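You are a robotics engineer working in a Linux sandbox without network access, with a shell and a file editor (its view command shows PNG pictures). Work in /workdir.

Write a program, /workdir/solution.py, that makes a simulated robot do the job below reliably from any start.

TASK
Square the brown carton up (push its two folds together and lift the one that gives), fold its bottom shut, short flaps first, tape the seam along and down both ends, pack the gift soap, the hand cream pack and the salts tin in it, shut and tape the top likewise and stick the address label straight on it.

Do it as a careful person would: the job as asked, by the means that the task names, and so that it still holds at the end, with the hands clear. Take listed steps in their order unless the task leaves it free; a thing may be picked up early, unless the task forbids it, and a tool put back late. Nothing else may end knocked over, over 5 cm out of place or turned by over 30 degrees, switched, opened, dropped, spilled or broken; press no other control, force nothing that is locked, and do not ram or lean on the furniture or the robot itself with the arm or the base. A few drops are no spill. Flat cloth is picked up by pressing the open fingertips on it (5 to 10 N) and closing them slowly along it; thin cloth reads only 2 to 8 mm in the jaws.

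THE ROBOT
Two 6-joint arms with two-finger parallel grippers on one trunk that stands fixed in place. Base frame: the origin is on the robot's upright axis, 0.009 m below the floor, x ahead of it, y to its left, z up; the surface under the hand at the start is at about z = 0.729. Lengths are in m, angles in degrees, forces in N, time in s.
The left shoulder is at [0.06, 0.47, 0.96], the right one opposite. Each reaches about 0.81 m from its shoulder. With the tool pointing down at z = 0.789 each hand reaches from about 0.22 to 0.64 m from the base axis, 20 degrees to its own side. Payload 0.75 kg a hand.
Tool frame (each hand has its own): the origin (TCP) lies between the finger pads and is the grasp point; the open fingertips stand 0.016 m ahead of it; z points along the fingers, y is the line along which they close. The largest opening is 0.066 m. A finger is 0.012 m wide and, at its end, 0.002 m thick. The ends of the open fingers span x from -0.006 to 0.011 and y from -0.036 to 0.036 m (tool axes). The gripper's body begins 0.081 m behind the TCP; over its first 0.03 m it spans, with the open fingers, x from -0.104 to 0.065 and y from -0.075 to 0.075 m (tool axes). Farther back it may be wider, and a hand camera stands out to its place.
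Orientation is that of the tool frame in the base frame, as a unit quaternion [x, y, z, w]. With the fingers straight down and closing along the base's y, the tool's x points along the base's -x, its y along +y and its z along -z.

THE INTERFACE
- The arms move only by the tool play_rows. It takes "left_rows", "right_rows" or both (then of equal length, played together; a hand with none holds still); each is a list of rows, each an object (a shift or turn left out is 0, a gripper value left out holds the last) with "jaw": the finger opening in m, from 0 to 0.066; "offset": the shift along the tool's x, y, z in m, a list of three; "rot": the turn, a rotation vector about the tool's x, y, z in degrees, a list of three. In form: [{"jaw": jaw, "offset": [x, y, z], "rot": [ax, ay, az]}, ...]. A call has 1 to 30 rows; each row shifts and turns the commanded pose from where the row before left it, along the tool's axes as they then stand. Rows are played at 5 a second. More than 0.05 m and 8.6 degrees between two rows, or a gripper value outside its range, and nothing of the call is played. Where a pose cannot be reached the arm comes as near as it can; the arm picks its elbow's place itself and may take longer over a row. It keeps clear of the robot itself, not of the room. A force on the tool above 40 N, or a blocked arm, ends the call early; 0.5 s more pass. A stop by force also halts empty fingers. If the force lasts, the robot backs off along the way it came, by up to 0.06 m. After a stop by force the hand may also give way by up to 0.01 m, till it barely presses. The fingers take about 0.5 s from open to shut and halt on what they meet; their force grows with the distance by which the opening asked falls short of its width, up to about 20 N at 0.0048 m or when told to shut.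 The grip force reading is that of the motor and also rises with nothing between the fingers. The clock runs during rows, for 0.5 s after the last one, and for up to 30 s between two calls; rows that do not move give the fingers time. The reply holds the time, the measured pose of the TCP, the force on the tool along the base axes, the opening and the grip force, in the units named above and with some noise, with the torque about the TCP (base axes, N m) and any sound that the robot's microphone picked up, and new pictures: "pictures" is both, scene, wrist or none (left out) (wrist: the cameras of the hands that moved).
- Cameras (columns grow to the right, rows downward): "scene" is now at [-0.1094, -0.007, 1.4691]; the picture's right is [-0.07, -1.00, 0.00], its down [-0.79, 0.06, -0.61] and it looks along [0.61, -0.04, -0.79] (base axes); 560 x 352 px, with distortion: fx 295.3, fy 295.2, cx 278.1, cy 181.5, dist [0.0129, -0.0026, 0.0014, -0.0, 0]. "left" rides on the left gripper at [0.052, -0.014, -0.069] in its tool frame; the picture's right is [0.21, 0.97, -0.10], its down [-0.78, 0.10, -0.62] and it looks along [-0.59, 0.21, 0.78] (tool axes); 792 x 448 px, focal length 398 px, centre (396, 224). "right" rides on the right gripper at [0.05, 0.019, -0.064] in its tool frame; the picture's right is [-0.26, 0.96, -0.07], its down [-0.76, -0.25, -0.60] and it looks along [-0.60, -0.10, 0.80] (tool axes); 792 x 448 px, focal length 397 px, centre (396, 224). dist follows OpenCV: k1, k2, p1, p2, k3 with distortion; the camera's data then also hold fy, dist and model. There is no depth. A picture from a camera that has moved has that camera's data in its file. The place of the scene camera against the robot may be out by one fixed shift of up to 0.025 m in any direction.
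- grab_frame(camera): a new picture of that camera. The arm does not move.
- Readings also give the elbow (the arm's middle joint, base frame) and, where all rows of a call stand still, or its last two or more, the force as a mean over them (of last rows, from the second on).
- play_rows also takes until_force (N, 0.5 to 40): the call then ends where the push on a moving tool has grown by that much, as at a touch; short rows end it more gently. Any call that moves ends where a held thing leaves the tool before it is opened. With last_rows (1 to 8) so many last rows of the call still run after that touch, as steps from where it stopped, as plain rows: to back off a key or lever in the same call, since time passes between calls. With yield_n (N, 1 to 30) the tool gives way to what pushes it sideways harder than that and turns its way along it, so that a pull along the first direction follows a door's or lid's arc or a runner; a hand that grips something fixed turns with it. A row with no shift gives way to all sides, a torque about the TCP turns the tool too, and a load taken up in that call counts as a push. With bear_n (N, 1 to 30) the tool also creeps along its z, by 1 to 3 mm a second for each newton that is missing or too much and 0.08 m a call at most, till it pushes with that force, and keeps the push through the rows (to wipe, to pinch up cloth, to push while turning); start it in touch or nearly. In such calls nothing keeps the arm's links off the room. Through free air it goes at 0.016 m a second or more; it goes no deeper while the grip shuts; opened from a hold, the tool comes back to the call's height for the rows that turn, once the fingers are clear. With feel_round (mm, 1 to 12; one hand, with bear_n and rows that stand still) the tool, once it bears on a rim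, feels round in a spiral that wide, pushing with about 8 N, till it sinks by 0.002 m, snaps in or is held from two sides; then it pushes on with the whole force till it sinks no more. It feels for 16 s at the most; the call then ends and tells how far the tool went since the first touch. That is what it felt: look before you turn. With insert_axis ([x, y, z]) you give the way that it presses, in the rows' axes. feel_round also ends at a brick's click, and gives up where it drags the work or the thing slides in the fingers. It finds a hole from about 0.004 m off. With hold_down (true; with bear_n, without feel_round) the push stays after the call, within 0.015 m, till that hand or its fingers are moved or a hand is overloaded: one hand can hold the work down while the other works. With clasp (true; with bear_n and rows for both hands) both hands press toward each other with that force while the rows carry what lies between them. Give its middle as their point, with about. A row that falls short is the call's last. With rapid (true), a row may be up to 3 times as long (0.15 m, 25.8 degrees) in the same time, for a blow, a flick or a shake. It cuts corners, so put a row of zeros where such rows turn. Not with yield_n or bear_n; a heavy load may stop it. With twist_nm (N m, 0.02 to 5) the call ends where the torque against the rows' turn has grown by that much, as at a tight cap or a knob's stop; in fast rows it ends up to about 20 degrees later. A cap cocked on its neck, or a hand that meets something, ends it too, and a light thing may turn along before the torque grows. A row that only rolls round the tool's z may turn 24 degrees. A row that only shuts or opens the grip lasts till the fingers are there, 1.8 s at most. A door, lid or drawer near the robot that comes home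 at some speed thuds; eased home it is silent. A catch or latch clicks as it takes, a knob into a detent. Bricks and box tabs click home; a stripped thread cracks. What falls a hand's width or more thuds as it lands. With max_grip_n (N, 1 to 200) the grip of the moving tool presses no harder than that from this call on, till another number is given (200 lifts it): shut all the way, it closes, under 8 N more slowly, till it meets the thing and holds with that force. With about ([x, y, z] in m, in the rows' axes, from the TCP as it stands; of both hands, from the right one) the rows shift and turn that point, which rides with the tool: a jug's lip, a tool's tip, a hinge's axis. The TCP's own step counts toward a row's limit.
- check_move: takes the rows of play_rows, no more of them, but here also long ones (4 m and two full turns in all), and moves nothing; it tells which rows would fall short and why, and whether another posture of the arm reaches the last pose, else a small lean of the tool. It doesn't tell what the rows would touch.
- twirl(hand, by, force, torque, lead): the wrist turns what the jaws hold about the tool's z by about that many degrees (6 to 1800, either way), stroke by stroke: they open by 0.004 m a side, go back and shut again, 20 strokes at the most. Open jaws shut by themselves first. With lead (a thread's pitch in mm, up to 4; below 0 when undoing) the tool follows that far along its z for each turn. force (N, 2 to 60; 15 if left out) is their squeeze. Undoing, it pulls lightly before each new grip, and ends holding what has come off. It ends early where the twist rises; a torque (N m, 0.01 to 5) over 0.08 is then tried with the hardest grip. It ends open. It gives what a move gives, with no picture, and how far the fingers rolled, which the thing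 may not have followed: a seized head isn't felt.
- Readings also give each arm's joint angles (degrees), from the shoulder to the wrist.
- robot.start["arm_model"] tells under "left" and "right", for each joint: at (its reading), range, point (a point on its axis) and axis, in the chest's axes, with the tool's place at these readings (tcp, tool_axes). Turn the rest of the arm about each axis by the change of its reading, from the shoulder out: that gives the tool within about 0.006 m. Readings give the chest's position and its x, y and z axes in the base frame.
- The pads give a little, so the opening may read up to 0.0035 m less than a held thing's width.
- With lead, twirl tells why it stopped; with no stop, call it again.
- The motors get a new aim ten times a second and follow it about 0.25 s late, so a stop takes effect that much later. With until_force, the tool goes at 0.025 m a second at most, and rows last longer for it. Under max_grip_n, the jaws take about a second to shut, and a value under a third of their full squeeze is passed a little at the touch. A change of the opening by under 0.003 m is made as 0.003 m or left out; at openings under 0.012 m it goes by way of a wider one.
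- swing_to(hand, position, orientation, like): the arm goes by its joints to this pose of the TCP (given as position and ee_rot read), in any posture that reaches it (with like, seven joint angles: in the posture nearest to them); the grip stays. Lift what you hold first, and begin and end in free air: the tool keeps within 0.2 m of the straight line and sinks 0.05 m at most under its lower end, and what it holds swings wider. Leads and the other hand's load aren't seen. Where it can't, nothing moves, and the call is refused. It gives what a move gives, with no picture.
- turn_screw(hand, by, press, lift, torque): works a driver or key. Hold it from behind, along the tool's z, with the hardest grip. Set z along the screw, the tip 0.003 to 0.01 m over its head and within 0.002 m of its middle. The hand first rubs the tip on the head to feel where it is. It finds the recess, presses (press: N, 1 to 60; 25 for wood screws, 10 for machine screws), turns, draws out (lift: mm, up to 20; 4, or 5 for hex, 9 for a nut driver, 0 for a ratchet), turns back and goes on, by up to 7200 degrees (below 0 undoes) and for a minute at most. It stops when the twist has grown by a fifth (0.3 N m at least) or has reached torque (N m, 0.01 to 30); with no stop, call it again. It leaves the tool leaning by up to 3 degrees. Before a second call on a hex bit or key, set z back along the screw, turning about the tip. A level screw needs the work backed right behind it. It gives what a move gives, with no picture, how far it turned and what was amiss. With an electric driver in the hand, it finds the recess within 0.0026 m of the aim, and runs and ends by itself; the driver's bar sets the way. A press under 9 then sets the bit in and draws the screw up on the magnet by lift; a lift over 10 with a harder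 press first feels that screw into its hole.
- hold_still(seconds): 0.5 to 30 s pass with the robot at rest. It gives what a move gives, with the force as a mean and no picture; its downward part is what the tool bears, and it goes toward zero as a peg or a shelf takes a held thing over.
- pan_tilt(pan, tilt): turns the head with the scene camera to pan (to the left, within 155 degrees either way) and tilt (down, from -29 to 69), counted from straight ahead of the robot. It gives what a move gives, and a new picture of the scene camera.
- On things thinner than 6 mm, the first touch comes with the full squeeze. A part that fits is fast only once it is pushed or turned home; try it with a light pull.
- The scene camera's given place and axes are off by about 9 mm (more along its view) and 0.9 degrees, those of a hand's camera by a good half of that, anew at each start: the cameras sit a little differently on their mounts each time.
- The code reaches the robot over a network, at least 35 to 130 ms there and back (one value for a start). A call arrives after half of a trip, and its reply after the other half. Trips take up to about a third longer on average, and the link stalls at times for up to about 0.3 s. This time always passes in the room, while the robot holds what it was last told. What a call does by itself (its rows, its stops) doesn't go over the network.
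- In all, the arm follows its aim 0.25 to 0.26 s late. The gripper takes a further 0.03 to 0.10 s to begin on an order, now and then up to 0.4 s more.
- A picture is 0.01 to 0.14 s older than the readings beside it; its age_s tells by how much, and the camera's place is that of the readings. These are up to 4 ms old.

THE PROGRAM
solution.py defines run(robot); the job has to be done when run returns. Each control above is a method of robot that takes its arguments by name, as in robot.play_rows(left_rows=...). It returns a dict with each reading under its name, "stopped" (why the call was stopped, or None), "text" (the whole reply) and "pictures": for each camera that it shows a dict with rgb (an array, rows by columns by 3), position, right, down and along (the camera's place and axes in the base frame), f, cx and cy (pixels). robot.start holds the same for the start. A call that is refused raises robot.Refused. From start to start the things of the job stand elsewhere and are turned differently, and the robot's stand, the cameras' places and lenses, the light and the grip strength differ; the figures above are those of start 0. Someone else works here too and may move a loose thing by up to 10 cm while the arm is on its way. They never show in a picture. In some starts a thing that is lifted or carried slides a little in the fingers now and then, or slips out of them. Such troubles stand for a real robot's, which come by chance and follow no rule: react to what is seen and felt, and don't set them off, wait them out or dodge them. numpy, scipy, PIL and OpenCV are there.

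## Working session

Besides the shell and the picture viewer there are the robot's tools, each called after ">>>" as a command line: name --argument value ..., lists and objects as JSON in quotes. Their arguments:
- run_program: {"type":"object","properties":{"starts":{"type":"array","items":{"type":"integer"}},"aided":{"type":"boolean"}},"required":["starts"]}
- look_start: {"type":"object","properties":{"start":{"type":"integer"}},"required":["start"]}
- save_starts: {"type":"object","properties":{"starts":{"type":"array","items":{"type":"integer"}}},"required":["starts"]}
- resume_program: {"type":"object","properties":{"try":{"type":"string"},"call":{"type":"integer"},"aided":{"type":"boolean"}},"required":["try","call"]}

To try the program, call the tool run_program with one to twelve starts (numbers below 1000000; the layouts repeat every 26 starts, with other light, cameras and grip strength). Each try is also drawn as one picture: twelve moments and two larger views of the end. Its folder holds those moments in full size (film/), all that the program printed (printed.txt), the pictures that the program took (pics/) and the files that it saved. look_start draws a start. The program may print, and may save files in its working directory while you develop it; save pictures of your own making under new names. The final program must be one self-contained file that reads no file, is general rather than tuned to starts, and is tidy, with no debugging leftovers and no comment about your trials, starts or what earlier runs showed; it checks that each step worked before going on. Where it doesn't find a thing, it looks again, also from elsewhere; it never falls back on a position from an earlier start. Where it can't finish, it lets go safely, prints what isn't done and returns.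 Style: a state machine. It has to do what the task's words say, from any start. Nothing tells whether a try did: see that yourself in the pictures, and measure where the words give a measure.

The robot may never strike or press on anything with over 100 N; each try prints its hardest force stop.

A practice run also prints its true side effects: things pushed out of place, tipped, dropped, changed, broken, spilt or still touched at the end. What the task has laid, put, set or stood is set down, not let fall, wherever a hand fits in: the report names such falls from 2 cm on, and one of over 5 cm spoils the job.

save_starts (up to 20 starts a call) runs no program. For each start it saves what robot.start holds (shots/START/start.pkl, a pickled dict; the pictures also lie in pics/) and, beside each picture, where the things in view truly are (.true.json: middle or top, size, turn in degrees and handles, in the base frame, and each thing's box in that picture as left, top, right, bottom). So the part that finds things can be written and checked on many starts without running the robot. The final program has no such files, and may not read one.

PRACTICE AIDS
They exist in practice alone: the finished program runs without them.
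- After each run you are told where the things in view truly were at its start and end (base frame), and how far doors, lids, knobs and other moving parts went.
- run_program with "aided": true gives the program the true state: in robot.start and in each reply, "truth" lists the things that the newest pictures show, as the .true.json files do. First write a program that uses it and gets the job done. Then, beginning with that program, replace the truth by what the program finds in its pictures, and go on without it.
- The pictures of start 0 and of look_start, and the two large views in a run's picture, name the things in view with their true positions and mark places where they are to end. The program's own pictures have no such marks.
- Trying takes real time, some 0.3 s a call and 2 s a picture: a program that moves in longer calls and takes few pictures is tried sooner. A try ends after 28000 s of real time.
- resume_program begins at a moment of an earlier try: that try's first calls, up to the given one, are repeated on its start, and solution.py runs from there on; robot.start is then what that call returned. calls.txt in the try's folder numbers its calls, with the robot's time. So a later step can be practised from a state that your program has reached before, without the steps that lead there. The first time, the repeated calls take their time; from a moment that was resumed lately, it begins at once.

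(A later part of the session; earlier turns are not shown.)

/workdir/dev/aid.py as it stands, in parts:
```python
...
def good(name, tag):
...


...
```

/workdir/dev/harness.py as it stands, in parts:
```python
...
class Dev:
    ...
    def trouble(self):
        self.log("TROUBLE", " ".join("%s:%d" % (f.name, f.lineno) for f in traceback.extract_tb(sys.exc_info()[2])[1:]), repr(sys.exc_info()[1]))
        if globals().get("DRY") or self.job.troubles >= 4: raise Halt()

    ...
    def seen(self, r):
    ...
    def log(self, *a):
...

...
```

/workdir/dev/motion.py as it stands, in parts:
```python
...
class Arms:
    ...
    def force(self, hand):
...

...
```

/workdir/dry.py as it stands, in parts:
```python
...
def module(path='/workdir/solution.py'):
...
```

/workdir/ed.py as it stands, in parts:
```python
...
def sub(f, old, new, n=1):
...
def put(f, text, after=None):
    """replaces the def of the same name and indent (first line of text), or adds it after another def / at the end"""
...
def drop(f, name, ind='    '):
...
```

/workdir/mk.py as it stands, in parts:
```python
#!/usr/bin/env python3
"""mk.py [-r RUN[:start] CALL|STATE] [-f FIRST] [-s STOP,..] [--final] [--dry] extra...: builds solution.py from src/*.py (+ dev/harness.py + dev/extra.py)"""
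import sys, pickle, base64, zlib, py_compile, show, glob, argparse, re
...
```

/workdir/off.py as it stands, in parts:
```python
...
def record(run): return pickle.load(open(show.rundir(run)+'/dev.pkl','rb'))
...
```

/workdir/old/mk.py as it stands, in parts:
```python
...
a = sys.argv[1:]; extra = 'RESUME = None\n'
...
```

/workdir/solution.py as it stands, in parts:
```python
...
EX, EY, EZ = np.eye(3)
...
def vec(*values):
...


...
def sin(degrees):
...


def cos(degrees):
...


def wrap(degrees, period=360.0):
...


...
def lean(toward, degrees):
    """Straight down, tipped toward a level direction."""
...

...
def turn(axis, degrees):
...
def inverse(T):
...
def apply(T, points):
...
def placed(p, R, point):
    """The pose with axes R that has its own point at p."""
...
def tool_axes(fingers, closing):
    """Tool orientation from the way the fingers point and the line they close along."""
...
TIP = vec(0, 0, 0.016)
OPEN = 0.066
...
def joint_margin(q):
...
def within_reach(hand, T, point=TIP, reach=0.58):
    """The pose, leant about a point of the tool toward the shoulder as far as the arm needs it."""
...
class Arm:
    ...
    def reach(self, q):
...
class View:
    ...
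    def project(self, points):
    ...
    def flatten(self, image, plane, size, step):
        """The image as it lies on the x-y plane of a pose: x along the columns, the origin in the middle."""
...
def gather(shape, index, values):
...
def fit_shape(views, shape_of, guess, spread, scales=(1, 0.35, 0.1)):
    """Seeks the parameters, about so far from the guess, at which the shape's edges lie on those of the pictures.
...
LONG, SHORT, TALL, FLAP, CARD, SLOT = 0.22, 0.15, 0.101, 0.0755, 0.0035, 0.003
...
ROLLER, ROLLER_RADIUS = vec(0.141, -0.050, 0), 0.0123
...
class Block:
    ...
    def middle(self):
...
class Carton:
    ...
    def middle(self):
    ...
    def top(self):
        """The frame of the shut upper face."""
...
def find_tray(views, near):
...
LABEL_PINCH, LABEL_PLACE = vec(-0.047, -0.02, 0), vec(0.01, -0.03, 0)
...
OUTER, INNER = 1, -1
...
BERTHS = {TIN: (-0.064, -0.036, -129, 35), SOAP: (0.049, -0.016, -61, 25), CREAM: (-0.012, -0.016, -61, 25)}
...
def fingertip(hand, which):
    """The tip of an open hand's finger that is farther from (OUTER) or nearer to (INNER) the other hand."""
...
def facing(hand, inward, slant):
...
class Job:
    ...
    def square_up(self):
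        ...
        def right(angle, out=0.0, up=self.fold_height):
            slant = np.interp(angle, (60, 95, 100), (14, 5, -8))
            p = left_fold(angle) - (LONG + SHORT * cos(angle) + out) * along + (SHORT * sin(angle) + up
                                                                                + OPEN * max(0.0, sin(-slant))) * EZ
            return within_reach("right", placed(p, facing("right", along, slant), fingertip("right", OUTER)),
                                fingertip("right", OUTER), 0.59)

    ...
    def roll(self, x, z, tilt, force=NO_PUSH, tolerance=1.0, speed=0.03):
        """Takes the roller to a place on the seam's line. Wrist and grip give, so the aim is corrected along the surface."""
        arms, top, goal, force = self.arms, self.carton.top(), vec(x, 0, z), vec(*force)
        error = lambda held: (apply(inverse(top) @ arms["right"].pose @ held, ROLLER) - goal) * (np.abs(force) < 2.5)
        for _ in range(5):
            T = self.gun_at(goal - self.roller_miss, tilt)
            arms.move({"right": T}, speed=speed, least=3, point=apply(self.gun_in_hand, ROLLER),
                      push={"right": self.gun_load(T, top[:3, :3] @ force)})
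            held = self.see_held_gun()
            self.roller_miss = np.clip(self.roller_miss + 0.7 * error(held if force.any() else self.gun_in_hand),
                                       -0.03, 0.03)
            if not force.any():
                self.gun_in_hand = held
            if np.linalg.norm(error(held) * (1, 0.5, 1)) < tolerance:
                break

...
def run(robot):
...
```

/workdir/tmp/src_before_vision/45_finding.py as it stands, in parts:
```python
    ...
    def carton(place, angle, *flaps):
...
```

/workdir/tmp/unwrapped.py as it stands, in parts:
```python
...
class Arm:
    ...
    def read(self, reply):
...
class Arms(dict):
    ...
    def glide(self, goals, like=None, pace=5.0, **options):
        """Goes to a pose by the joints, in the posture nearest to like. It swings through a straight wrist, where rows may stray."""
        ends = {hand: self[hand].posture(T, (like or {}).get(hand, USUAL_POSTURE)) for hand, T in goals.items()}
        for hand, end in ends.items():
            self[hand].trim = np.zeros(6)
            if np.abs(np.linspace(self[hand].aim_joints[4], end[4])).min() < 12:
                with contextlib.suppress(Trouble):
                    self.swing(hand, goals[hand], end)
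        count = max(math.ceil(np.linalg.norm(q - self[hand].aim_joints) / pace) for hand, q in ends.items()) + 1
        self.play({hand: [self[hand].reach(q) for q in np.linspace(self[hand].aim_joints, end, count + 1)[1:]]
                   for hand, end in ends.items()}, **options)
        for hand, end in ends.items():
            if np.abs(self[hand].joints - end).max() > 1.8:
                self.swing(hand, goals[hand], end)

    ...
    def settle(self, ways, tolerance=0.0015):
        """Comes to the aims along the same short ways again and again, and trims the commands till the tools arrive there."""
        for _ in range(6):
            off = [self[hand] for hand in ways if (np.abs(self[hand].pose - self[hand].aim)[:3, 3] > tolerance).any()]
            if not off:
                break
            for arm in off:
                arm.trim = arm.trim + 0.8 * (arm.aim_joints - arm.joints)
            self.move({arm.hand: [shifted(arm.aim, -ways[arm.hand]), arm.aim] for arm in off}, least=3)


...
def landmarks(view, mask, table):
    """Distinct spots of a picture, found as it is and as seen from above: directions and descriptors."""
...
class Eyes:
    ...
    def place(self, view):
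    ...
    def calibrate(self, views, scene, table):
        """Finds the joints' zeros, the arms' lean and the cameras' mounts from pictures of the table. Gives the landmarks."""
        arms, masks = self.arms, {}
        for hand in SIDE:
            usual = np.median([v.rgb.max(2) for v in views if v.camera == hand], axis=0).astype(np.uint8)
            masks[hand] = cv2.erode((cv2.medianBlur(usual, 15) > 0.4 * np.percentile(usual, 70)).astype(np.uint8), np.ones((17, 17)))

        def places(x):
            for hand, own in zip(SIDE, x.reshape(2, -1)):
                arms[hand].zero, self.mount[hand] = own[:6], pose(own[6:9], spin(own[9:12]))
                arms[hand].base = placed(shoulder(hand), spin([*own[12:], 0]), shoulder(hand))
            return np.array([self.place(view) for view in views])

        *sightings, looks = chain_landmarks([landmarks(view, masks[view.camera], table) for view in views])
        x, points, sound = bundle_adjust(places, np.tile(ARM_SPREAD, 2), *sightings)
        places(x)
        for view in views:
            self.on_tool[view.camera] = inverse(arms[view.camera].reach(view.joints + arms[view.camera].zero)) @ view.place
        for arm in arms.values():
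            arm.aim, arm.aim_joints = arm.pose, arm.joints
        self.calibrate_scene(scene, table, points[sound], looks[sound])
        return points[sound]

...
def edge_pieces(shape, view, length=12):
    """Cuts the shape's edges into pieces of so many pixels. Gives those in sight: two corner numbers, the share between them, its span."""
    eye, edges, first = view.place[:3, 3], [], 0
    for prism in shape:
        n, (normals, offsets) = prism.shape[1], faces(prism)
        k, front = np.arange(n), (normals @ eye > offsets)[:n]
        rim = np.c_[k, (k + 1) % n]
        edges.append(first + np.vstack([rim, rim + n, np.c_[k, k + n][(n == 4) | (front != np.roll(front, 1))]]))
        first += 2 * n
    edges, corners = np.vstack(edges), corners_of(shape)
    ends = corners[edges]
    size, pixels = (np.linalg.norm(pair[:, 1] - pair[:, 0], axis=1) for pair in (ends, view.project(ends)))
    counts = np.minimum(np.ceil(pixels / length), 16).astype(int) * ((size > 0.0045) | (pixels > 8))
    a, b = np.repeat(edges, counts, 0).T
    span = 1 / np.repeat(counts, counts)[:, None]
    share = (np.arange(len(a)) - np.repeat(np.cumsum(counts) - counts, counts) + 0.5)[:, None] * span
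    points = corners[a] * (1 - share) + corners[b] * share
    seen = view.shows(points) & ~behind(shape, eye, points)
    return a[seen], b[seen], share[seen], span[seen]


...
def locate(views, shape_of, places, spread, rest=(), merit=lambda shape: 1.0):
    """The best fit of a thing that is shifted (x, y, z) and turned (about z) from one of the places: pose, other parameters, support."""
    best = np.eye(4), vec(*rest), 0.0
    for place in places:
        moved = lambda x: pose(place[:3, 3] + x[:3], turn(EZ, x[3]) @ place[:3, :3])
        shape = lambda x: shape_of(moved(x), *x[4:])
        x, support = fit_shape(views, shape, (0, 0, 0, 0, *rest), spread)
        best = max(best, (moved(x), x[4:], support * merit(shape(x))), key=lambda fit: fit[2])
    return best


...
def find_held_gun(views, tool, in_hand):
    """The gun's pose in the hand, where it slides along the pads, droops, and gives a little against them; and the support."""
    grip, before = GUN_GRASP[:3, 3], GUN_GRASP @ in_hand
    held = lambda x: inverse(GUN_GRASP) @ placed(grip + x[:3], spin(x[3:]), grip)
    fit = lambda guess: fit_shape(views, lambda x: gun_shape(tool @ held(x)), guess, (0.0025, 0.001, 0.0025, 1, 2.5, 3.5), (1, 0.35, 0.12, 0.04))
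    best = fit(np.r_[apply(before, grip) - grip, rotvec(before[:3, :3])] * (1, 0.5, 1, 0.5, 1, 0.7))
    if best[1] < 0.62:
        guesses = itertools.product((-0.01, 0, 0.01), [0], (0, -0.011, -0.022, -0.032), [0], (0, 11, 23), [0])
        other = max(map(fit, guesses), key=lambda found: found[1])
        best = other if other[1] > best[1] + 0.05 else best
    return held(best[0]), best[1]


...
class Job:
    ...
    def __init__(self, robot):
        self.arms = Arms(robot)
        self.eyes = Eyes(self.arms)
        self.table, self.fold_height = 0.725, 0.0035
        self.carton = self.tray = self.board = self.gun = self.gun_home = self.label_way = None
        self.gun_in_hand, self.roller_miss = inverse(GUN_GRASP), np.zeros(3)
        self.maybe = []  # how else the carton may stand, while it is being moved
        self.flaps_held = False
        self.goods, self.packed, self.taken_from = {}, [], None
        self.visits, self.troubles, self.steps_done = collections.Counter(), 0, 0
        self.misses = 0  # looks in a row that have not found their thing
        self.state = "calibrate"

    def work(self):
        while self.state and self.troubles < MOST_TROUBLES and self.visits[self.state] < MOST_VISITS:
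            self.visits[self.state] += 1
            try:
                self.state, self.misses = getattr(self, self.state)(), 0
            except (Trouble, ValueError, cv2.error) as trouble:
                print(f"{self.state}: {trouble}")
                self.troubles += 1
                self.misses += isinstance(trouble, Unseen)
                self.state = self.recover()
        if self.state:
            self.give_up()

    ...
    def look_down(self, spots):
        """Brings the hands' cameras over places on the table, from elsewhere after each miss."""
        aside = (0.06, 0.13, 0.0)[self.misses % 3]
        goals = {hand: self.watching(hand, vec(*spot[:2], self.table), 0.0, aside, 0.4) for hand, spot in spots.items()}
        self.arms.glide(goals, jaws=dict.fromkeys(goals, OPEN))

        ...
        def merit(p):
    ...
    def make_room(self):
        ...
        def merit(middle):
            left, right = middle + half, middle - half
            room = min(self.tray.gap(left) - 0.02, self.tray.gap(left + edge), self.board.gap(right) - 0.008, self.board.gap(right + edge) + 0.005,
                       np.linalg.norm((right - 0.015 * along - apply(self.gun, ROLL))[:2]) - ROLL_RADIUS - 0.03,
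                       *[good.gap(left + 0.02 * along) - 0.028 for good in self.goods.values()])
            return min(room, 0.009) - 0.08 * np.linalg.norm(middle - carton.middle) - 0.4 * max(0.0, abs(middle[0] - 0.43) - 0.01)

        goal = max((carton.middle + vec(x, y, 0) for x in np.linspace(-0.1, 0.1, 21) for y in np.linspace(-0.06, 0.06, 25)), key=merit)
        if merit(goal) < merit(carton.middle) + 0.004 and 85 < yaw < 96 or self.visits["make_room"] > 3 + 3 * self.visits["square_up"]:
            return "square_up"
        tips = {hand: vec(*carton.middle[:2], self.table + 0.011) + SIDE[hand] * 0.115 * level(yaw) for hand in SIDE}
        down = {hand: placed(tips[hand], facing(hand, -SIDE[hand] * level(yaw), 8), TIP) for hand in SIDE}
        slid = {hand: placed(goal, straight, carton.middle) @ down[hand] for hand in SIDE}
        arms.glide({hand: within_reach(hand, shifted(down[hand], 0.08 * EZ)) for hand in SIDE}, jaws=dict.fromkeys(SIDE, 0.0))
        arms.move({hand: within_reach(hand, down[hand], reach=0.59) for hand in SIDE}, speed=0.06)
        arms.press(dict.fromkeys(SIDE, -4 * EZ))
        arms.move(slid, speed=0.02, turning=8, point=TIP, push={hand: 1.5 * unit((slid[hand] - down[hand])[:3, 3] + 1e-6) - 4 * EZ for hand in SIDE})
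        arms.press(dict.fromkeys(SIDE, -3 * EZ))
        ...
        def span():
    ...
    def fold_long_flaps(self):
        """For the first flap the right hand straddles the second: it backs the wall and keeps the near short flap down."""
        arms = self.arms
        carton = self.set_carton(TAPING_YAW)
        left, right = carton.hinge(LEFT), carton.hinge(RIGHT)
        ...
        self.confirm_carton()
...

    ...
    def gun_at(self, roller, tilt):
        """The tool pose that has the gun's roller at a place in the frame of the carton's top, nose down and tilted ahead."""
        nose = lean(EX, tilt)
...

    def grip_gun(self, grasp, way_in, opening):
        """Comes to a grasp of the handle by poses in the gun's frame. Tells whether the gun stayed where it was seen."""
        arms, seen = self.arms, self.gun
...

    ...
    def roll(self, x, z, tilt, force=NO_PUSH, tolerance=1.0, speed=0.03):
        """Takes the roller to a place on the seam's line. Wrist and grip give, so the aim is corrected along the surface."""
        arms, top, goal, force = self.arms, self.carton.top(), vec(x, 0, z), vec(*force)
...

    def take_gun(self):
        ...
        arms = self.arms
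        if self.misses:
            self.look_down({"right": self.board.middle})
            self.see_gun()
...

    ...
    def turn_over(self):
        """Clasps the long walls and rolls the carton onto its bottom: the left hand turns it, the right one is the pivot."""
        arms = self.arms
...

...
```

```bash
cd /workdir; ./py - <<'E'
from ed import *
sub(60,'''        self.misses = 0  # looks in a row that have not found their thing
''','''        self.misses = collections.Counter()  # how often in a row each state has not found a thing
''')
sub(60,'''            self.visits[self.state] += 1
            try:
                self.state, self.misses = getattr(self, self.state)(), 0
            except (Trouble, ValueError, cv2.error) as trouble:
                print(f"{self.state}: {trouble}")
''','''            state = self.state
            self.visits[state] += 1
            try:
                self.state = getattr(self, state)()
                self.misses[state] = 0
            except (Trouble, ValueError, cv2.error) as trouble:
                print(f"{state}: {trouble}")
''')
sub(60,'self.misses += isinstance','self.misses[state] += isinstance')
sub(60,'[self.misses % 3]','[self.misses[self.state] % 3]',2)
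sub(60,'        if self.misses:\n','        if self.misses["take_gun"]:\n')
sub(20,'"""Goes to a pose by the joints, in the posture nearest to like. It swings through a straight wrist, where rows may stray."""',
 '''"""Goes to a pose by the joints, in the posture nearest to like.

        It swings through a straight wrist, where rows may stray."""''')
sub(20,'"""Comes to the aims along the same short ways again and again, and trims the commands till the tools arrive there."""',
 '"""Comes to the aims along the same short ways again, trimming the commands till the tools arrive there."""')
sub(30,'"""Finds the joints\' zeros, the arms\' lean and the cameras\' mounts from pictures of the table. Gives the landmarks."""',
 '"""Finds the joints\' zeros, the arms\' lean and the cameras\' mounts from the views. Gives the landmarks."""')
sub(35,'''"""Cuts the shape's edges into pieces of so many pixels. Gives those in sight: two corner numbers, the share between them, its span."""''',
 '''"""Cuts the shape's edges into pieces of so many pixels.

    Gives those in sight, each as two corner numbers, the share of the way between them, and its span."""''')
sub(45,'"""The best fit of a thing that is shifted (x, y, z) and turned (about z) from one of the places: pose, other parameters, support."""',
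 '''"""The best fit of a thing that is shifted (x, y, z) and turned (about z) from one of the places.

    Gives its pose, the rest of its parameters and the support."""''')
sub(45,'''"""The gun's pose in the hand, where it slides along the pads, droops, and gives a little against them; and the support."""''',
 '''"""The gun's pose in the hand, where it slides along the pads, droops and gives a little; and the support."""''')
sub(60,'''        if merit(goal) < merit(carton.middle) + 0.004 and 85 < yaw < 96 or self.visits["make_room"] > 3 + 3 * self.visits["square_up"]:
''','''        lies_well = merit(goal) < merit(carton.middle) + 0.004 and 85 < yaw < 96
        if lies_well or self.visits["make_room"] > 3 + 3 * self.visits["square_up"]:
''')
sub(60,'"""For the first flap the right hand straddles the second: it backs the wall and keeps the near short flap down."""',
 '''"""Folds the left long flap in, then the right one.

        For the first, the right hand straddles the second: it backs the wall and keeps the near short flap down."""''')
sub(60,'''"""The tool pose that has the gun's roller at a place in the frame of the carton's top, nose down and tilted ahead."""''',
 '''"""The tool pose with the gun's roller at a place in the frame of the carton's top, nose down and tilted."""''')
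sub(60,'''"""Comes to a grasp of the handle by poses in the gun's frame. Tells whether the gun stayed where it was seen."""''',
 '''"""Comes to a grasp of the handle by poses in the gun's frame. Tells whether the gun stayed in its place."""''')
sub(60,'''"""Takes the roller to a place on the seam's line. Wrist and grip give, so the aim is corrected along the surface."""''',
 '''"""Takes the roller to a place on the seam's line. Wrist and grip give, so the aim is corrected by sight."""''')
sub(60,'"""Clasps the long walls and rolls the carton onto its bottom: the left hand turns it, the right one is the pivot."""',
 '"""Clasps the long walls and rolls the carton onto its bottom: the left hand turns it about the right one."""')
E
./mk.py --final && awk 'length>120 {print length": "$0}' solution.py; diff tmp/unwrapped.py solution.py | grep '^>' | cut -c3- | sed -n 1,400p
./py - <<'E'
import ast,collections
s=open('/workdir/solution.py').read(); t=ast.parse(s)
use=collections.Counter([n.id for n in ast.walk(t) if isinstance(n,ast.Name) and isinstance(n.ctx,ast.Load)]+[n.attr for n in ast.walk(t) if isinstance(n,ast.Attribute) and isinstance(n.ctx,ast.Load)]+[n.value for n in ast.walk(t) if isinstance(n,ast.Constant) and isinstance(n.value,str)])
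for n in ast.walk(t):
    if isinstance(n,(ast.FunctionDef,ast.ClassDef)) and not use[n.name]: print('def',n.name)
    if isinstance(n,ast.Name) and isinstance(n.ctx,ast.Store) and not use[n.id] and n.id!='_': print('name',n.id)
    if isinstance(n,ast.Attribute) and isinstance(n.ctx,ast.Store) and not use[n.attr]: print('attr',n.attr)
    if isinstance(n,ast.alias) and not use[n.asname or n.name]: print('import',n.name)
    if isinstance(n,ast.FunctionDef):
        L={m.id for m in ast.walk(n) if isinstance(m,ast.Name) and isinstance(m.ctx,ast.Load)}
        for x in {m.id for m in ast.walk(n) if isinstance(m,ast.Name) and isinstance(m.ctx,ast.Store)}|{a.arg for a in n.args.args}:
            if x not in L and x not in('_','self'): print('local',n.name,x)
E
```

```text
FINGER = np.vstack([box((-0.007, 0.012), (0, 0.003), [0.017]), box((-0.03, 0.036), [0], [-0.068]),
                    box((-0.014, 0.034), [0.04], [-0.068])])
GRIPPER = [box((-0.022, 0.022), (-0.076, 0.076), (-0.068, -0.098)),
           box((-0.11, 0.02), (-0.024, 0.024), (-0.096, -0.13)),
        return [apply(T, part) for part in parts] + [np.vstack([a + LINK_END, b + LINK_END])
                                                     for a, b in zip(joints, joints[1:])]
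        return np.maximum(np.abs(np.diff(plan, axis=0)).max(1) / 14,
                          np.degrees((tools[:-1].inv() * tools[1:]).magnitude()) / 7.1)
        step = between(np.eye(4), step,
                       1 / max(1, np.linalg.norm(step[:3, 3]) / 0.049, np.linalg.norm(rotvec(step[:3, :3])) / 8.5))
        arm.read(self.call("swing_to", hand=hand, position=arm.command[:3, 3].tolist(),
                           like=np.insert(q, 2, 0).tolist(),
            steps[hand] = [(vec(*[np.interp(t, range(count + 1), q) for q in plan.T]),
                            start + (goal - start) * t / count) for t in moments]
            seconds = max(max(np.linalg.norm(s[:3, 3]) / speed, np.linalg.norm(rotvec(s[:3, :3])) / turning)
                          for s in steps)
                   [60, 35, 50, 5, 100, 35], [55, 0, 115, 10, 40, 55], [15, 0, 125, 80, 20, 105],
                   [30, 35, 75, 60, 80, 30]]
        self.lens = np.array([[picture["f"], 0, picture["cx"]], [0, picture.get("fy", picture["f"]), picture["cy"]],
                              [0, 0, 1]])
        return [cv2.Sobel(channels, -1, *order, scale=0.125) * (self.hidden == 0)[..., None]
                for order in ((1, 0), (0, 1))]
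    top_spots, top_looks = sift.detectAndCompute(view.flatten(cv2.GaussianBlur(grey, (0, 0), 0.7),
                                                              plane, size, step), top_mask)
    pixels = [s.pt for s in spots] + [view.project(apply(plane, [*(vec(*s.pt) * step - size / 2), 0]))
                                      for s in top_spots]
    return (np.reshape(pixels, (-1, 2))
            - view.lens[:2, 2]) / np.diag(view.lens)[:2], np.sqrt(looks / looks.sum(1, keepdims=True))
    X = np.linalg.solve(gather([m], point, across),
                        gather([m], point, across @ (V[picture, :3, 3] + 0.4 * rays)[..., None]))
        D = np.array([(back @ places(x + d))[:, [0, 1, 2, 2, 0, 1], [3, 3, 3, 1, 2, 0]].ravel()
                      for d in np.eye(len(x)) * 1e-4]).T / 1e-4
        J = np.concatenate([np.tile(np.eye(2), (len(point), 1, 1)), -(seen[:, :2] / depth)[..., None]],
                           2) * weight * 400 / depth[..., None]
        S = sparse.block_diag(gather([n], picture, view_t @ by_view)).toarray() - np.tensordot(W @ doubt, W,
                                                                                               ([0, 2], [0, 2]))
        view.hidden = view.cover([part for hand, arm in self.arms.items()
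                                  for part in arm.parts()[:2 if hand == camera else None]])
            masks[hand] = cv2.erode((cv2.medianBlur(usual, 15) > 0.4 * np.percentile(usual, 70)).astype(np.uint8),
                                    np.ones((17, 17)))
            self.on_tool[view.camera] = inverse(arms[view.camera].reach(view.joints
                                                                        + arms[view.camera].zero)) @ view.place
            return np.r_[(miss / np.sqrt(1 + (miss ** 2).sum(1, keepdims=True) * (3 / window) ** 2)).ravel(),
                         x / HEAD_SPREAD]
    normals *= np.sign(((points - prism.mean((0, 1))) * normals).sum(1, keepdims=True)) / np.linalg.norm(normals,
                                                                                                         axis=1,
                                                                                                         keepdims=True)
    slope = sum(cv2.remap(image, part, None, cv2.INTER_LINEAR) * weight[:, None, None] for part in pixels
                for image, weight in zip(view.slopes, across.T / 5))
        changes = np.array([corners_of(shape_of(x + d)) - corners_of(shape)
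                            for d in np.diag(0.01 * spread)]) * 100 * scale
                steps = random.normal(0, stride, (200, len(x))) * random.choice([0, 1, 1, 3],
                                                                                (200, len(x)), p=[0.5, 0.2, 0.2, 0.1])
                score = merit[rows + place].sum(1) - 0.002 * len(peaks) * (((x - guess) / spread
                                                                            + tried * scale) ** 2).sum(1)
            parts.append(slab(hinges[UPPER], (-CARD, 0), (-half, half),
                              (-np.linalg.norm((hinges[UPPER] - hinges[LOWER])[:3, 3]), 0)))
            parts += [slab(hinge @ pose(R=turn(EY, fold)), (-CARD, 0), (SLOT - half, half - SLOT), (0, FLAP))
                      for hinge, fold in zip(hinges, self.flaps[:, side])]
    return [apply(T, [section + end * HANDLE_SIZE * EX for end in (-0.5, 0.5)]),
            drum(T, ROLLER, ROLLER_RADIUS, (-0.0243, 0.0262), 12),
            drum(T, ROLL, ROLL_RADIUS, (-0.0234, 0.0248)), drum(T, ROLL, 0.0375, (0.02, 0.025)),
            drum(T, ROLL, 0.0142, (0.02, 0.0285), 12)]
    return [brick(T, BOARD_SIZE), slab(T, (-0.025, 0.0895), (-0.129, -0.011), (0.004, 0.077)),
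            brick(T @ LABEL_ON_BOARD, LABEL_SIZE)]
    images = [np.min([view.flatten(image, plane, size, step) for plane in planes], 0)
              for view, image in zip(views, images)]
        beyond = np.maximum(np.abs(x * cos(yaw) + y * sin(yaw)) - size[0] / 2,
                            np.abs(y * cos(yaw) - x * sin(yaw)) - size[1] / 2)
        inside, outside = (cv2.filter2D(image, -1, k) / (cv2.filter2D(seen, -1, k) + doubt)
                           for k, doubt in zip(kernels, (0.3, 0.01)))
        scores[(np.abs(wrap(yaws - yaws[k], 180)) < 25)[:, None, None] & (np.hypot(rows - row, columns
                                                                                   - column) * step < 0.015)] = 0
    shifts = [vec(x, y, 0)
              for x, y in itertools.product(np.arange(-4, 5) * step, repeat=2) if math.hypot(x, y) <= reach]
    place, rest, support = locate(views, lambda *x: carton(*x).shape(), places, spread,
                                  (like.angle, *like.flaps[UPPER]))
    return max((fit_shape(views, shape, [fold], [7], (1, 0.3)) for fold in range(-20, 121, 20)),
               key=lambda fit: fit[1])[0][0]
    places = [T @ flat.place @ pose((SHORT / 2 - LONG / 2, -0.005, end * (TALL + FLAP) / 2)) for T in slots
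              for end in (-1, 1)]
    handles = patches(views, [view.tint(*HUE["gun"]) for view in views], HANDLE_SIZE,
                      vec(0.42, -0.3, table + 0.035), (0.55, 0.6), 4)
    return locate(views, gun_shape, [T @ pose(R=turn(EZ, yaw)) @ pose(-HANDLE) for T in handles for yaw in (0, 180)],
                  (0.012, 0.012, 0.002, 4))
    fit = lambda guess: fit_shape(views, lambda x: gun_shape(tool @ held(x)), guess,
                                  (0.0025, 0.001, 0.0025, 1, 2.5, 3.5), (1, 0.35, 0.12, 0.04))
    return locate(views, lambda T, *size: [brick(T, (*size, TRAY_SIZE[2]))], places,
                  (0.01, 0.01, 0.001, 4, 0.01, 0.015), TRAY_SIZE[:2])
                                 (0.005, 0.005, 0.002, 6, *(0.04 * vec(*size))), size,
                                 lambda shape: filling(views, tints, shape) ** 2)
    place, size, _ = locate([*views, close], shape, around(good.place, 0.005, [0], 0.004),
                            (0.002, 0.002, 0.0005, 1, 0.002, 0.002),
    places += [top @ pose((end * (LONG / 2 + CARD), 0, -depth), turn(EY, 90 * end)) for end in (-1, 1)
               for depth in (0.011, 0.021, 0.031)]
FOLDING_PATH = ((-0.002, 0.058, 2), (0.014, 0.056, 5), (0.028, 0.05, 5.5), (0.04, 0.038, 5),
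                (0.046, 0.02, 4), (0.054, 0.002, 4))
                 **dict.fromkeys(("square_up", "stand_up", "fold_short_flaps", "fold_long_flaps",
                                  "hold_shut", "turn_over"), "review")}
                arms.move({hand: [within_reach(hand, shifted(T, up * EZ)) for up in np.linspace(0.02, rise, 5)]},
                          speed=0.08, push={hand: NO_PUSH})
        best = lambda places: max((find_carton(views, like, places(like.place)) for like in likely),
                                  key=lambda fit: fit[1])
            room = min(self.board.gap(p + outline) - 0.005, self.tray.gap(p + outline) - 0.005,
                       self.tray.gap(p + 0.17 * across) - 0.01,
                       *[good.gap(p + elbow_room * across) - 0.025
                         for name, good in self.goods.items() if name not in self.packed])
        return max((best + vec(x, y, 0) for x in np.linspace(-0.02, 0.02, 5) for y in np.linspace(-0.03, 0.08, 23)),
                   key=merit)
        self.table = np.median(points[np.argsort(np.linalg.norm(points - (0.43, 0, self.table), axis=1))[:400],
                                      2]) - 0.011
        place, size, support = find_tray(views, vec(*np.median([good.middle for good in self.goods.values()], 0)[:2],
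                                                    self.table + 0.006))
            room = min(self.tray.gap(left) - 0.02, self.tray.gap(left + edge), self.board.gap(right) - 0.008,
                       self.board.gap(right + edge) + 0.005,
            return min(room, 0.009) - 0.08 * np.linalg.norm(middle - carton.middle) - 0.4 * max(0.0,
                                                                                                abs(middle[0] - 0.43)
                                                                                                - 0.01)
        goal = max((carton.middle + vec(x, y, 0) for x in np.linspace(-0.1, 0.1, 21)
                    for y in np.linspace(-0.06, 0.06, 25)), key=merit)
        arms.glide({hand: within_reach(hand, shifted(down[hand], 0.08 * EZ)) for hand in SIDE},
                   jaws=dict.fromkeys(SIDE, 0.0))
        arms.move(slid, speed=0.02, turning=8, point=TIP,
                  push={hand: 1.5 * unit((slid[hand] - down[hand])[:3, 3] + 1e-6) - 4 * EZ for hand in SIDE})
        arms.move({hand: within_reach(hand, shifted(slid[hand], 0.08 * EZ)) for hand in SIDE},
                  push=dict.fromkeys(SIDE, NO_PUSH))
            axes = turn(np.cross(EZ, along), slant) @ turn(EZ, roll) @ facing("left", -along,
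                                                                              np.interp(angle, (17, 40), (16, 2)))
            p = left_fold(angle) - (LONG + SHORT * cos(angle) + out) * along + (SHORT * sin(angle) + up
                                                                                + OPEN * max(0.0, sin(-slant))) * EZ
            return within_reach("right", placed(p, facing("right", along, slant), fingertip("right", OUTER)),
                                fingertip("right", OUTER), 0.59)
            arms.move({"left": left(angle), "right": right(angle)}, push=push, point=fingertip("left", OUTER),
                      **options)
        arms.move({"right": [right(120, 0, 0.01), right(105, 0, 0.025), right(95, 0, 0.1)]}, speed=0.05,
                  push={"right": NO_PUSH})
        way = [shifted(between(lying, standing, t), (0.05 - 0.03 * t + 0.05 * sin(180 * t)) * EZ)
               for t in np.linspace(0, 1, 9)]
        arms.move({"right": [within_reach("right", K @ WALL_GRASP, reach=0.59) for K in way]},
                  speed=0.08, turning=30, push={"right": EZ})
        self.arms.move({"right": within_reach("right", shifted(self.arms["right"].aim, 0.13 * EZ))},
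                       speed=0.08, jaws={"right": OPEN})
                           push={hand: ahead * inward - down * EZ,
                                 other: self.arms[other].push[2] * EZ - ahead * inward})
        arms.move({"left": left(-0.015, 0.058),
                   "right": [right(-0.02, 0.05), right(-0.014, -0.012), right(-0.006, -0.012)]}, speed=0.06)
        arms.move({"left": [left(*place) for place in out], "right": [right(*place) for place in out]},
                  speed=0.08, push=dict.fromkeys(SIDE, NO_PUSH))
        straddle = lambda out, up: within_reach("right", right @ placed(vec(-CARD - out, 0.048, up),
                                                                        facing("right", EX, 3), TIP - 0.02 * EY))
        arms.glide({"left": at_flap("left", left, -0.025, 0.1, -0.035), "right": straddle(0.015, 0.1)},
                   jaws={"right": 0.04})
        arms.move({"left": at_flap("left", left, -0.015, 0.058, -0.035),
                   "right": [straddle(0.015, 0.04), straddle(0.01, -0.01), straddle(0, -0.01)]}, speed=0.06)
        arms.move({"right": [at_flap("right", right, -0.025, 0.1), at_flap("right", right, -0.015, 0.058)]},
                  speed=0.08, jaws={"right": OPEN})
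        arms.move({"left": [at_flap("left", self.carton.hinge(LEFT), *place, -0.035)
                            for place in ((0.04, 0.04), (0.01, 0.08))]}, speed=0.08, push={"left": NO_PUSH})
        arms.move({"right": [at_flap("right", self.carton.hinge(RIGHT), *place)
                             for place in ((0.04, 0.04), (-0.03, 0.1))]}, speed=0.08, push={"right": NO_PUSH})
        return np.r_[GUN_WEIGHT * EZ + force,
                     np.cross(lever((0.01, 0, 0)), GUN_WEIGHT * EZ) + np.cross(lever(ROLLER), force)]
        return self.carton.top() @ placed(vec(*roller), np.column_stack([nose, np.cross(-EY, nose), -EY]),
                                          ROLLER) @ inverse(self.gun_in_hand)
            self.roller_miss = np.clip(self.roller_miss + 0.7 * error(held if force.any() else self.gun_in_hand),
                                       -0.03, 0.03)
        arms.move({"right": [at(p, 8) for p in ((0.07, -0.12, 0.045), (wall + 0.02, -0.02, 0.04),
                                                (wall + 0.018, 0, -0.02))]}, speed=0.08)
        arms.move({"left": shifted(arms["left"].aim, vec(0, 0.05, 0.06))}, speed=0.08, push={"left": NO_PUSH},
                  jaws={"left": OPEN})
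        arms.move({"left": [shifted(grasp, 0.03 * EZ), within_reach("left", shifted(grasp, 0.09 * EZ))]},
                  speed=0.08, push={"left": EZ})
            floor = pose((*self.carton.middle[:2], self.table + 2 * CARD + self.goods[name].size[2]),
                         self.carton.place[:3, :3])
        arms.move({"left": [at(0.6, 0.3, 0.155), at(0.7, 0.9, 0.13), at(0.85, 0.9, 0.09), at(0.95, 0.9, 0.045)]},
                  speed=0.06)
        others = [other for other_name, other in self.goods.items() if other is not good
                  and other_name not in self.packed]
            room = min([other.gap(apply(T, [TIP + 0.04 * EY, TIP - 0.04 * EY])) for other in others]
                       + [0.015, trunk_gap(T) - 0.01])
                options.append((min(joint_margin(low) + 25, abs(low[4]), abs(high[4]), 25) + 2000 * room
                                - 0.02 * abs(low[5]) - abs(skew) - 0.7 * less, T))
        at = lambda back, shift=0: label @ placed(LABEL_PINCH + shift - back * self.label_way,
                                                  tool_axes(lean(self.label_way, 72), EZ), TIP)
        arms.move({"right": [at(0, shift) for shift in ((-0.01, 0, 0.01), (-0.02, 0, 0.04), (-0.02, 0, 0.12))]},
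                  speed=0.04)
        return self.carton.top() @ placed(LABEL_PLACE + LABEL_PINCH + up * EZ - back * way,
                                          turn(EY, pitch) @ tool_axes(way, EZ), TIP)
        arms.move({"right": [shifted(at(0.014, 20), away) for away in ((0.02, -0.08, 0.05), (0.06, -0.14, 0.13))]},
                  speed=0.08)
def run
def hit
```

```bash
cd /workdir && grep -n "\.rays(\|\.hit(" src/*.py dev/aid.py off.py vd.py | head; cp solution.py tmp/before.py; ./py - <<'E'
from ed import *
drop(30,'hit'); drop(30,'rays')
put(30,'''
    def directions(self, pixels):
        return (np.reshape(pixels, (-1, 2)) - self.lens[:2, 2]) / np.diag(self.lens)[:2]
''','project')
sub(30,'''        self.lens = np.array([[picture["f"], 0, picture["cx"]], [0, picture.get("fy", picture["f"]), picture["cy"]], [0, 0, 1]])
''','''        fx, fy = picture["f"], picture.get("fy", picture["f"])
        self.lens = np.array([[fx, 0, picture["cx"]], [0, fy, picture["cy"]], [0, 0, 1]])
''')
sub(30,'''    top_spots, top_looks = sift.detectAndCompute(view.flatten(cv2.GaussianBlur(grey, (0, 0), 0.7), plane, size, step), top_mask)
    pixels = [s.pt for s in spots] + [view.project(apply(plane, [*(vec(*s.pt) * step - size / 2), 0])) for s in top_spots]
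''','''    top_grey = view.flatten(cv2.GaussianBlur(grey, (0, 0), 0.7), plane, size, step)
    top_spots, top_looks = sift.detectAndCompute(top_grey, top_mask)
    pixels = [s.pt for s in spots]
    pixels += [view.project(apply(plane, [*(vec(*s.pt) * step - size / 2), 0])) for s in top_spots]
''')
sub(30,"return (np.reshape(pixels, (-1, 2)) - view.lens[:2, 2]) / np.diag(view.lens)[:2], np.sqrt","return view.directions(pixels), np.sqrt")
sub(30,'''        J = np.concatenate([np.tile(np.eye(2), (len(point), 1, 1)), -(seen[:, :2] / depth)[..., None]], 2) * weight * 400 / depth[..., None]
''','''        J = np.concatenate([np.tile(np.eye(2), (len(point), 1, 1)), -(seen[:, :2] / depth)[..., None]], 2)
        J *= weight * 400 / depth[..., None]
''')
sub(30,'''        S = sparse.block_diag(gather([n], picture, view_t @ by_view)).toarray() - np.tensordot(W @ doubt, W, ([0, 2], [0, 2]))
''','''        S = sparse.block_diag(gather([n], picture, view_t @ by_view)).toarray()
        S -= np.tensordot(W @ doubt, W, ([0, 2], [0, 2]))  # the normal equations without the landmarks
''')
sub(30,'''            self.on_tool[view.camera] = inverse(arms[view.camera].reach(view.joints + arms[view.camera].zero)) @ view.place
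''','''            arm = arms[view.camera]
            self.on_tool[arm.hand] = inverse(arm.reach(view.joints + arm.zero)) @ view.place
''')
sub(35,'''    normals *= np.sign(((points - prism.mean((0, 1))) * normals).sum(1, keepdims=True)) / np.linalg.norm(normals, axis=1, keepdims=True)
''','''    outward = np.sign(((points - prism.mean((0, 1))) * normals).sum(1, keepdims=True))
    normals *= outward / np.linalg.norm(normals, axis=1, keepdims=True)
''')
sub(35,'''                steps = random.normal(0, stride, (200, len(x))) * random.choice([0, 1, 1, 3], (200, len(x)), p=[0.5, 0.2, 0.2, 0.1])
''','''                steps = random.normal(0, stride, (200, len(x)))
                steps *= random.choice([0, 1, 1, 3], steps.shape, p=[0.5, 0.2, 0.2, 0.1])
''')
sub(35,'''                score = merit[rows + place].sum(1) - 0.002 * len(peaks) * (((x - guess) / spread + tried * scale) ** 2).sum(1)
''','''                from_guess = (((x - guess) / spread + tried * scale) ** 2).sum(1)
                score = merit[rows + place].sum(1) - 0.002 * len(peaks) * from_guess
''')
sub(45,'''        scores[(np.abs(wrap(yaws - yaws[k], 180)) < 25)[:, None, None] & (np.hypot(rows - row, columns - column) * step < 0.015)] = 0
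''','''        alike, near = np.abs(wrap(yaws - yaws[k], 180)) < 25, np.hypot(rows - row, columns - column) * step < 0.015
        scores[alike[:, None, None] & near] = 0
''')
sub(45,'''    shifts = [vec(x, y, 0) for x, y in itertools.product(np.arange(-4, 5) * step, repeat=2) if math.hypot(x, y) <= reach]
''','''    grid = np.arange(-4, 5) * step
    shifts = [vec(x, y, 0) for x in grid for y in grid if math.hypot(x, y) <= reach]
''')
sub(45,'''    return max((fit_shape(views, shape, [fold], [7], (1, 0.3)) for fold in range(-20, 121, 20)), key=lambda fit: fit[1])[0][0]
''','''    fits = [fit_shape(views, shape, [fold], [7], (1, 0.3)) for fold in range(-20, 121, 20)]
    return max(fits, key=lambda fit: fit[1])[0][0]
''')
sub(60,'''        self.table = np.median(points[np.argsort(np.linalg.norm(points - (0.43, 0, self.table), axis=1))[:400], 2]) - 0.011
''','''        ahead = np.argsort(np.linalg.norm(points - (0.43, 0, self.table), axis=1))[:400]
        self.table = np.median(points[ahead, 2]) - 0.011
''')
sub(60,'''        place, size, support = find_tray(views, vec(*np.median([good.middle for good in self.goods.values()], 0)[:2], self.table + 0.006))
''','''        amid = np.median([good.middle for good in self.goods.values()], 0)
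        place, size, support = find_tray(views, vec(*amid[:2], self.table + 0.006))
''')
sub(60,'''            return min(room, 0.009) - 0.08 * np.linalg.norm(middle - carton.middle) - 0.4 * max(0.0, abs(middle[0] - 0.43) - 0.01)
''','''            stretch = max(0.0, abs(middle[0] - 0.43) - 0.01)
            return min(room, 0.009) - 0.08 * np.linalg.norm(middle - carton.middle) - 0.4 * stretch
''')
sub(60,'''            axes = turn(np.cross(EZ, along), slant) @ turn(EZ, roll) @ facing("left", -along, np.interp(angle, (17, 40), (16, 2)))
''','''            at_fold = facing("left", -along, np.interp(angle, (17, 40), (16, 2)))
            axes = turn(np.cross(EZ, along), slant) @ turn(EZ, roll) @ at_fold
''')
sub(60,'''            slant = np.interp(angle, (60, 95, 100), (14, 5, -8))
            p = left_fold(angle) - (LONG + SHORT * cos(angle) + out) * along + (SHORT * sin(angle) + up + OPEN * max(0.0, sin(-slant))) * EZ
            return within_reach("right", placed(p, facing("right", along, slant), fingertip("right", OUTER)), fingertip("right", OUTER), 0.59)
''','''            slant, tip = np.interp(angle, (60, 95, 100), (14, 5, -8)), fingertip("right", OUTER)
            height = SHORT * sin(angle) + up + OPEN * max(0.0, sin(-slant))
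            p = left_fold(angle) - (LONG + SHORT * cos(angle) + out) * along + height * EZ
            return within_reach("right", placed(p, facing("right", along, slant), tip), tip, 0.59)
''')
sub(60,'''        straddle = lambda out, up: within_reach("right", right @ placed(vec(-CARD - out, 0.048, up), facing("right", EX, 3), TIP - 0.02 * EY))
''','''
        def straddle(out, up):
            T = placed(vec(-CARD - out, 0.048, up), facing("right", EX, 3), TIP - 0.02 * EY)
            return within_reach("right", right @ T)

''')
sub(60,'''        return self.carton.top() @ placed(vec(*roller), np.column_stack([nose, np.cross(-EY, nose), -EY]), ROLLER) @ inverse(self.gun_in_hand)
''','''        axes = np.column_stack([nose, np.cross(-EY, nose), -EY])
        return self.carton.top() @ placed(vec(*roller), axes, ROLLER) @ inverse(self.gun_in_hand)
''')
sub(60,'''        others = [other for other_name, other in self.goods.items() if other is not good and other_name not in self.packed]
''','''        others = [self.goods[other] for other in BERTHS if other not in (name, *self.packed)]
''')
sub(60,'''                options.append((min(joint_margin(low) + 25, abs(low[4]), abs(high[4]), 25) + 2000 * room - 0.02 * abs(low[5]) - abs(skew) - 0.7 * less, T))
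''','''                ease = min(joint_margin(low) + 25, abs(low[4]), abs(high[4]), 25) - 0.02 * abs(low[5])
                options.append((ease + 2000 * room - abs(skew) - 0.7 * less, T))
''')
sub(60,'''        at = lambda back, shift=0: label @ placed(LABEL_PINCH + shift - back * self.label_way, tool_axes(lean(self.label_way, 72), EZ), TIP)
''','''
        def at(back, shift=0):
            axes = tool_axes(lean(self.label_way, 72), EZ)
            return label @ placed(LABEL_PINCH + shift - back * self.label_way, axes, TIP)

''')
sub(60,'''FOLDING_PATH = (''','''# The fingertip's way over a flap: how far inward of its hinge and above it, and how hard it pushes.
FOLDING_PATH = (''')
sub(60,'''            if not force.any():
                self.gun_in_hand = held''','''            if not force.any():
                self.gun_in_hand = held''')
E
./mk.py --final && cp solution.py tmp/after.py && wc solution.py && ./py - <<'E'
from off import *
d=record('83:14'); out=[]
for f in ('before','after'):
    M=dry.module('/workdir/tmp/%s.py'%f)
    rec=[r for r in d['rec']]; pics={p['call']:p for p in d['pics']}
    class R:
        class Refused(Exception): pass
        start=[p['reading'] for p in d['pics'] if 'left_position' in p['reading']][0]; k=0; log=[]
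        def __getattr__(s,name):
            def call(**kw):
                while s.k<len(rec) and ':' in pics.get(rec[s.k]['call'],{}).get('tag',''): s.k+=1
                r=rec[s.k]
                if r['what'][0]!=name or name=='grab_frame' and kw!=r['what'][1]: raise KeyboardInterrupt((s.k,name,r['what'],r['state']))
                s.k+=1; s.log.append(kw); p=pics.get(r['call'])
                return dict(r['reply'],pictures={p['cam']:dict(p['pic'],rgb=cv2.imdecode(p['png'],1)[:,:,::-1])} if p else {})
            return call
    r=R()
    try: M.run(r)
    except KeyboardInterrupt as e: print(f,e)
    out.append(r.log)
def flat(o):
    if isinstance(o,dict): return [x for k in sorted(o) for x in flat(o[k])]
    if isinstance(o,list): return [x for v in o for x in flat(v)]
    return [] if isinstance(o,str) else [o]
a,b=map(flat,out); print(len(a),len(b),np.abs(np.array(a)-b).max())
E
./mk.py aid && ./py dry.py | cut -c1-160 | head -20
```

```text
src/30_eyes.py:66:        rays = self.rays(pixels)
 1932 11592 98807 solution.py
before (411, 'play_rows', ('swing_to', {'hand': 'left', 'position': [0.34970004390421994, 0.002864768420708666, 0.9819218996957144], 'like': [46.91108326464412, 43.43477350962676, 0.0, 44.00094987347262, 32.67922114001554, 95.16270222120515, -102.38742289654728], 'orientation': [0.9301555467813274, 0.23569027617978933, -0.258561693191894, 0.11138493309225217]}), 'put_good')
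after (366, 'play_rows', ('grab_frame', {'camera': 'left'}), 'turn_over')
dry 4 420 None stand_up r platform 6(2)@35;
dry 5 420 None stand_up r platform 3(2)@35;
dry 7 420 None stand_up r platform 7(2)@35;
dry 9 417 None stand_up r platform 6(2)@35;
dry 11 420 None take_good l lim 214:8,22,112,3,57,-170; stand_up r platform 6(2)@35;
dry 12 419 None stand_up r platform 5(2)@35;
dry 15 418 None take_good l lim 198:2,36,103,6,65,-170;
dry 16 418 None take_good l lim 193:20,21,105,-2,64,170; take_gun r platform 2(3)@96;
dry 17 422 None stand_up r platform 6(2)@35;
dry 20 421 None stand_up r platform 3(2)@35;
dry 22 419 None stand_up r platform 3(2)@35;
dry 23 436 None stand_up r platform 5(2)@35; return_gun r platform 6(3)@155; take_gun r platform 6(3)@296; take_label r platform 2(4)@363; tidy_up r gun -4(1)@4
dry 24 420 None make_room l lim 7:40,66,39,8,70,24;Traceback (most recent call last):
  File "<stdin>", line 25, in <module>
ValueError: operands could not be broadcast together with shapes (13655,) (11572,) 
```

```bash
cd /workdir && cat > replay.py <<'E'
"""replay.py RUN:start a.py b.py: runs two final builds against recorded replies and compares their commands"""
from off import *
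import multiprocessing
d=record(sys.argv[1])
def one(f):
    M=dry.module(f); rec=d['rec']; pics={p['call']:p for p in d['pics']}
    class R:
        class Refused(Exception): pass
        start=[p['reading'] for p in d['pics'] if 'left_position' in p['reading']][0]; k=0; log=[]
        def __getattr__(s,name):
            def call(**kw):
                while s.k<len(rec) and ':' in pics.get(rec[s.k]['call'],{}).get('tag',''): s.k+=1
                r=rec[s.k]
                if r['what'][0]!=name or name=='grab_frame' and kw!=r['what'][1]: raise KeyboardInterrupt((s.k,name,r['what'][0],r['state']))
                s.k+=1; s.log.append((r['state'],kw)); p=pics.get(r['call'])
                return dict(r['reply'],pictures={p['cam']:dict(p['pic'],rgb=cv2.imdecode(p['png'],1)[:,:,::-1])} if p else {})
            return call
    r=R()
    try: M.run(r); print(f,'ran to the end')
    except KeyboardInterrupt as e: print(f,e)
    return r.log
A,B=multiprocessing.Pool(2).map(one,sys.argv[2:]); W={}
for (st,a),(_,b) in zip(A,B):
    for k in a:
        if k.endswith('_rows') and k in b: W[st]=max(W.get(st,0),np.abs(np.sum([r.get('offset',[0]*3) for r in a[k]],0)-np.sum([r.get('offset',[0]*3) for r in b[k]],0)).max())
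print({k:round(float(v)*1e3,2) for k,v in W.items()})
E
./py replay.py 83:14 /workdir/tmp/before.py /workdir/tmp/after.py
```

```text
{'survey': 0.0, 'make_room': 0.0, 'square_up': 0.0, 'review': 0.0, 'stand_up': 0.0, 'fold_short_flaps': 0.0, 'fold_long_flaps': 0.88, 'hold_shut': 0.28, 'take_gun': 1.68, 'tape': 0.57, 'return_gun': 0.42, 'check_tape': 0.29, 'turn_over': 1.05}
```

```bash
cd /workdir && ./py - <<'E'
from ed import *
sub('dev/harness.py','or self.job.troubles >= 4:','or self.job.troubles >= 4 and "true_carton" in globals():')
E
./mk.py
```

```text
(no output)
```

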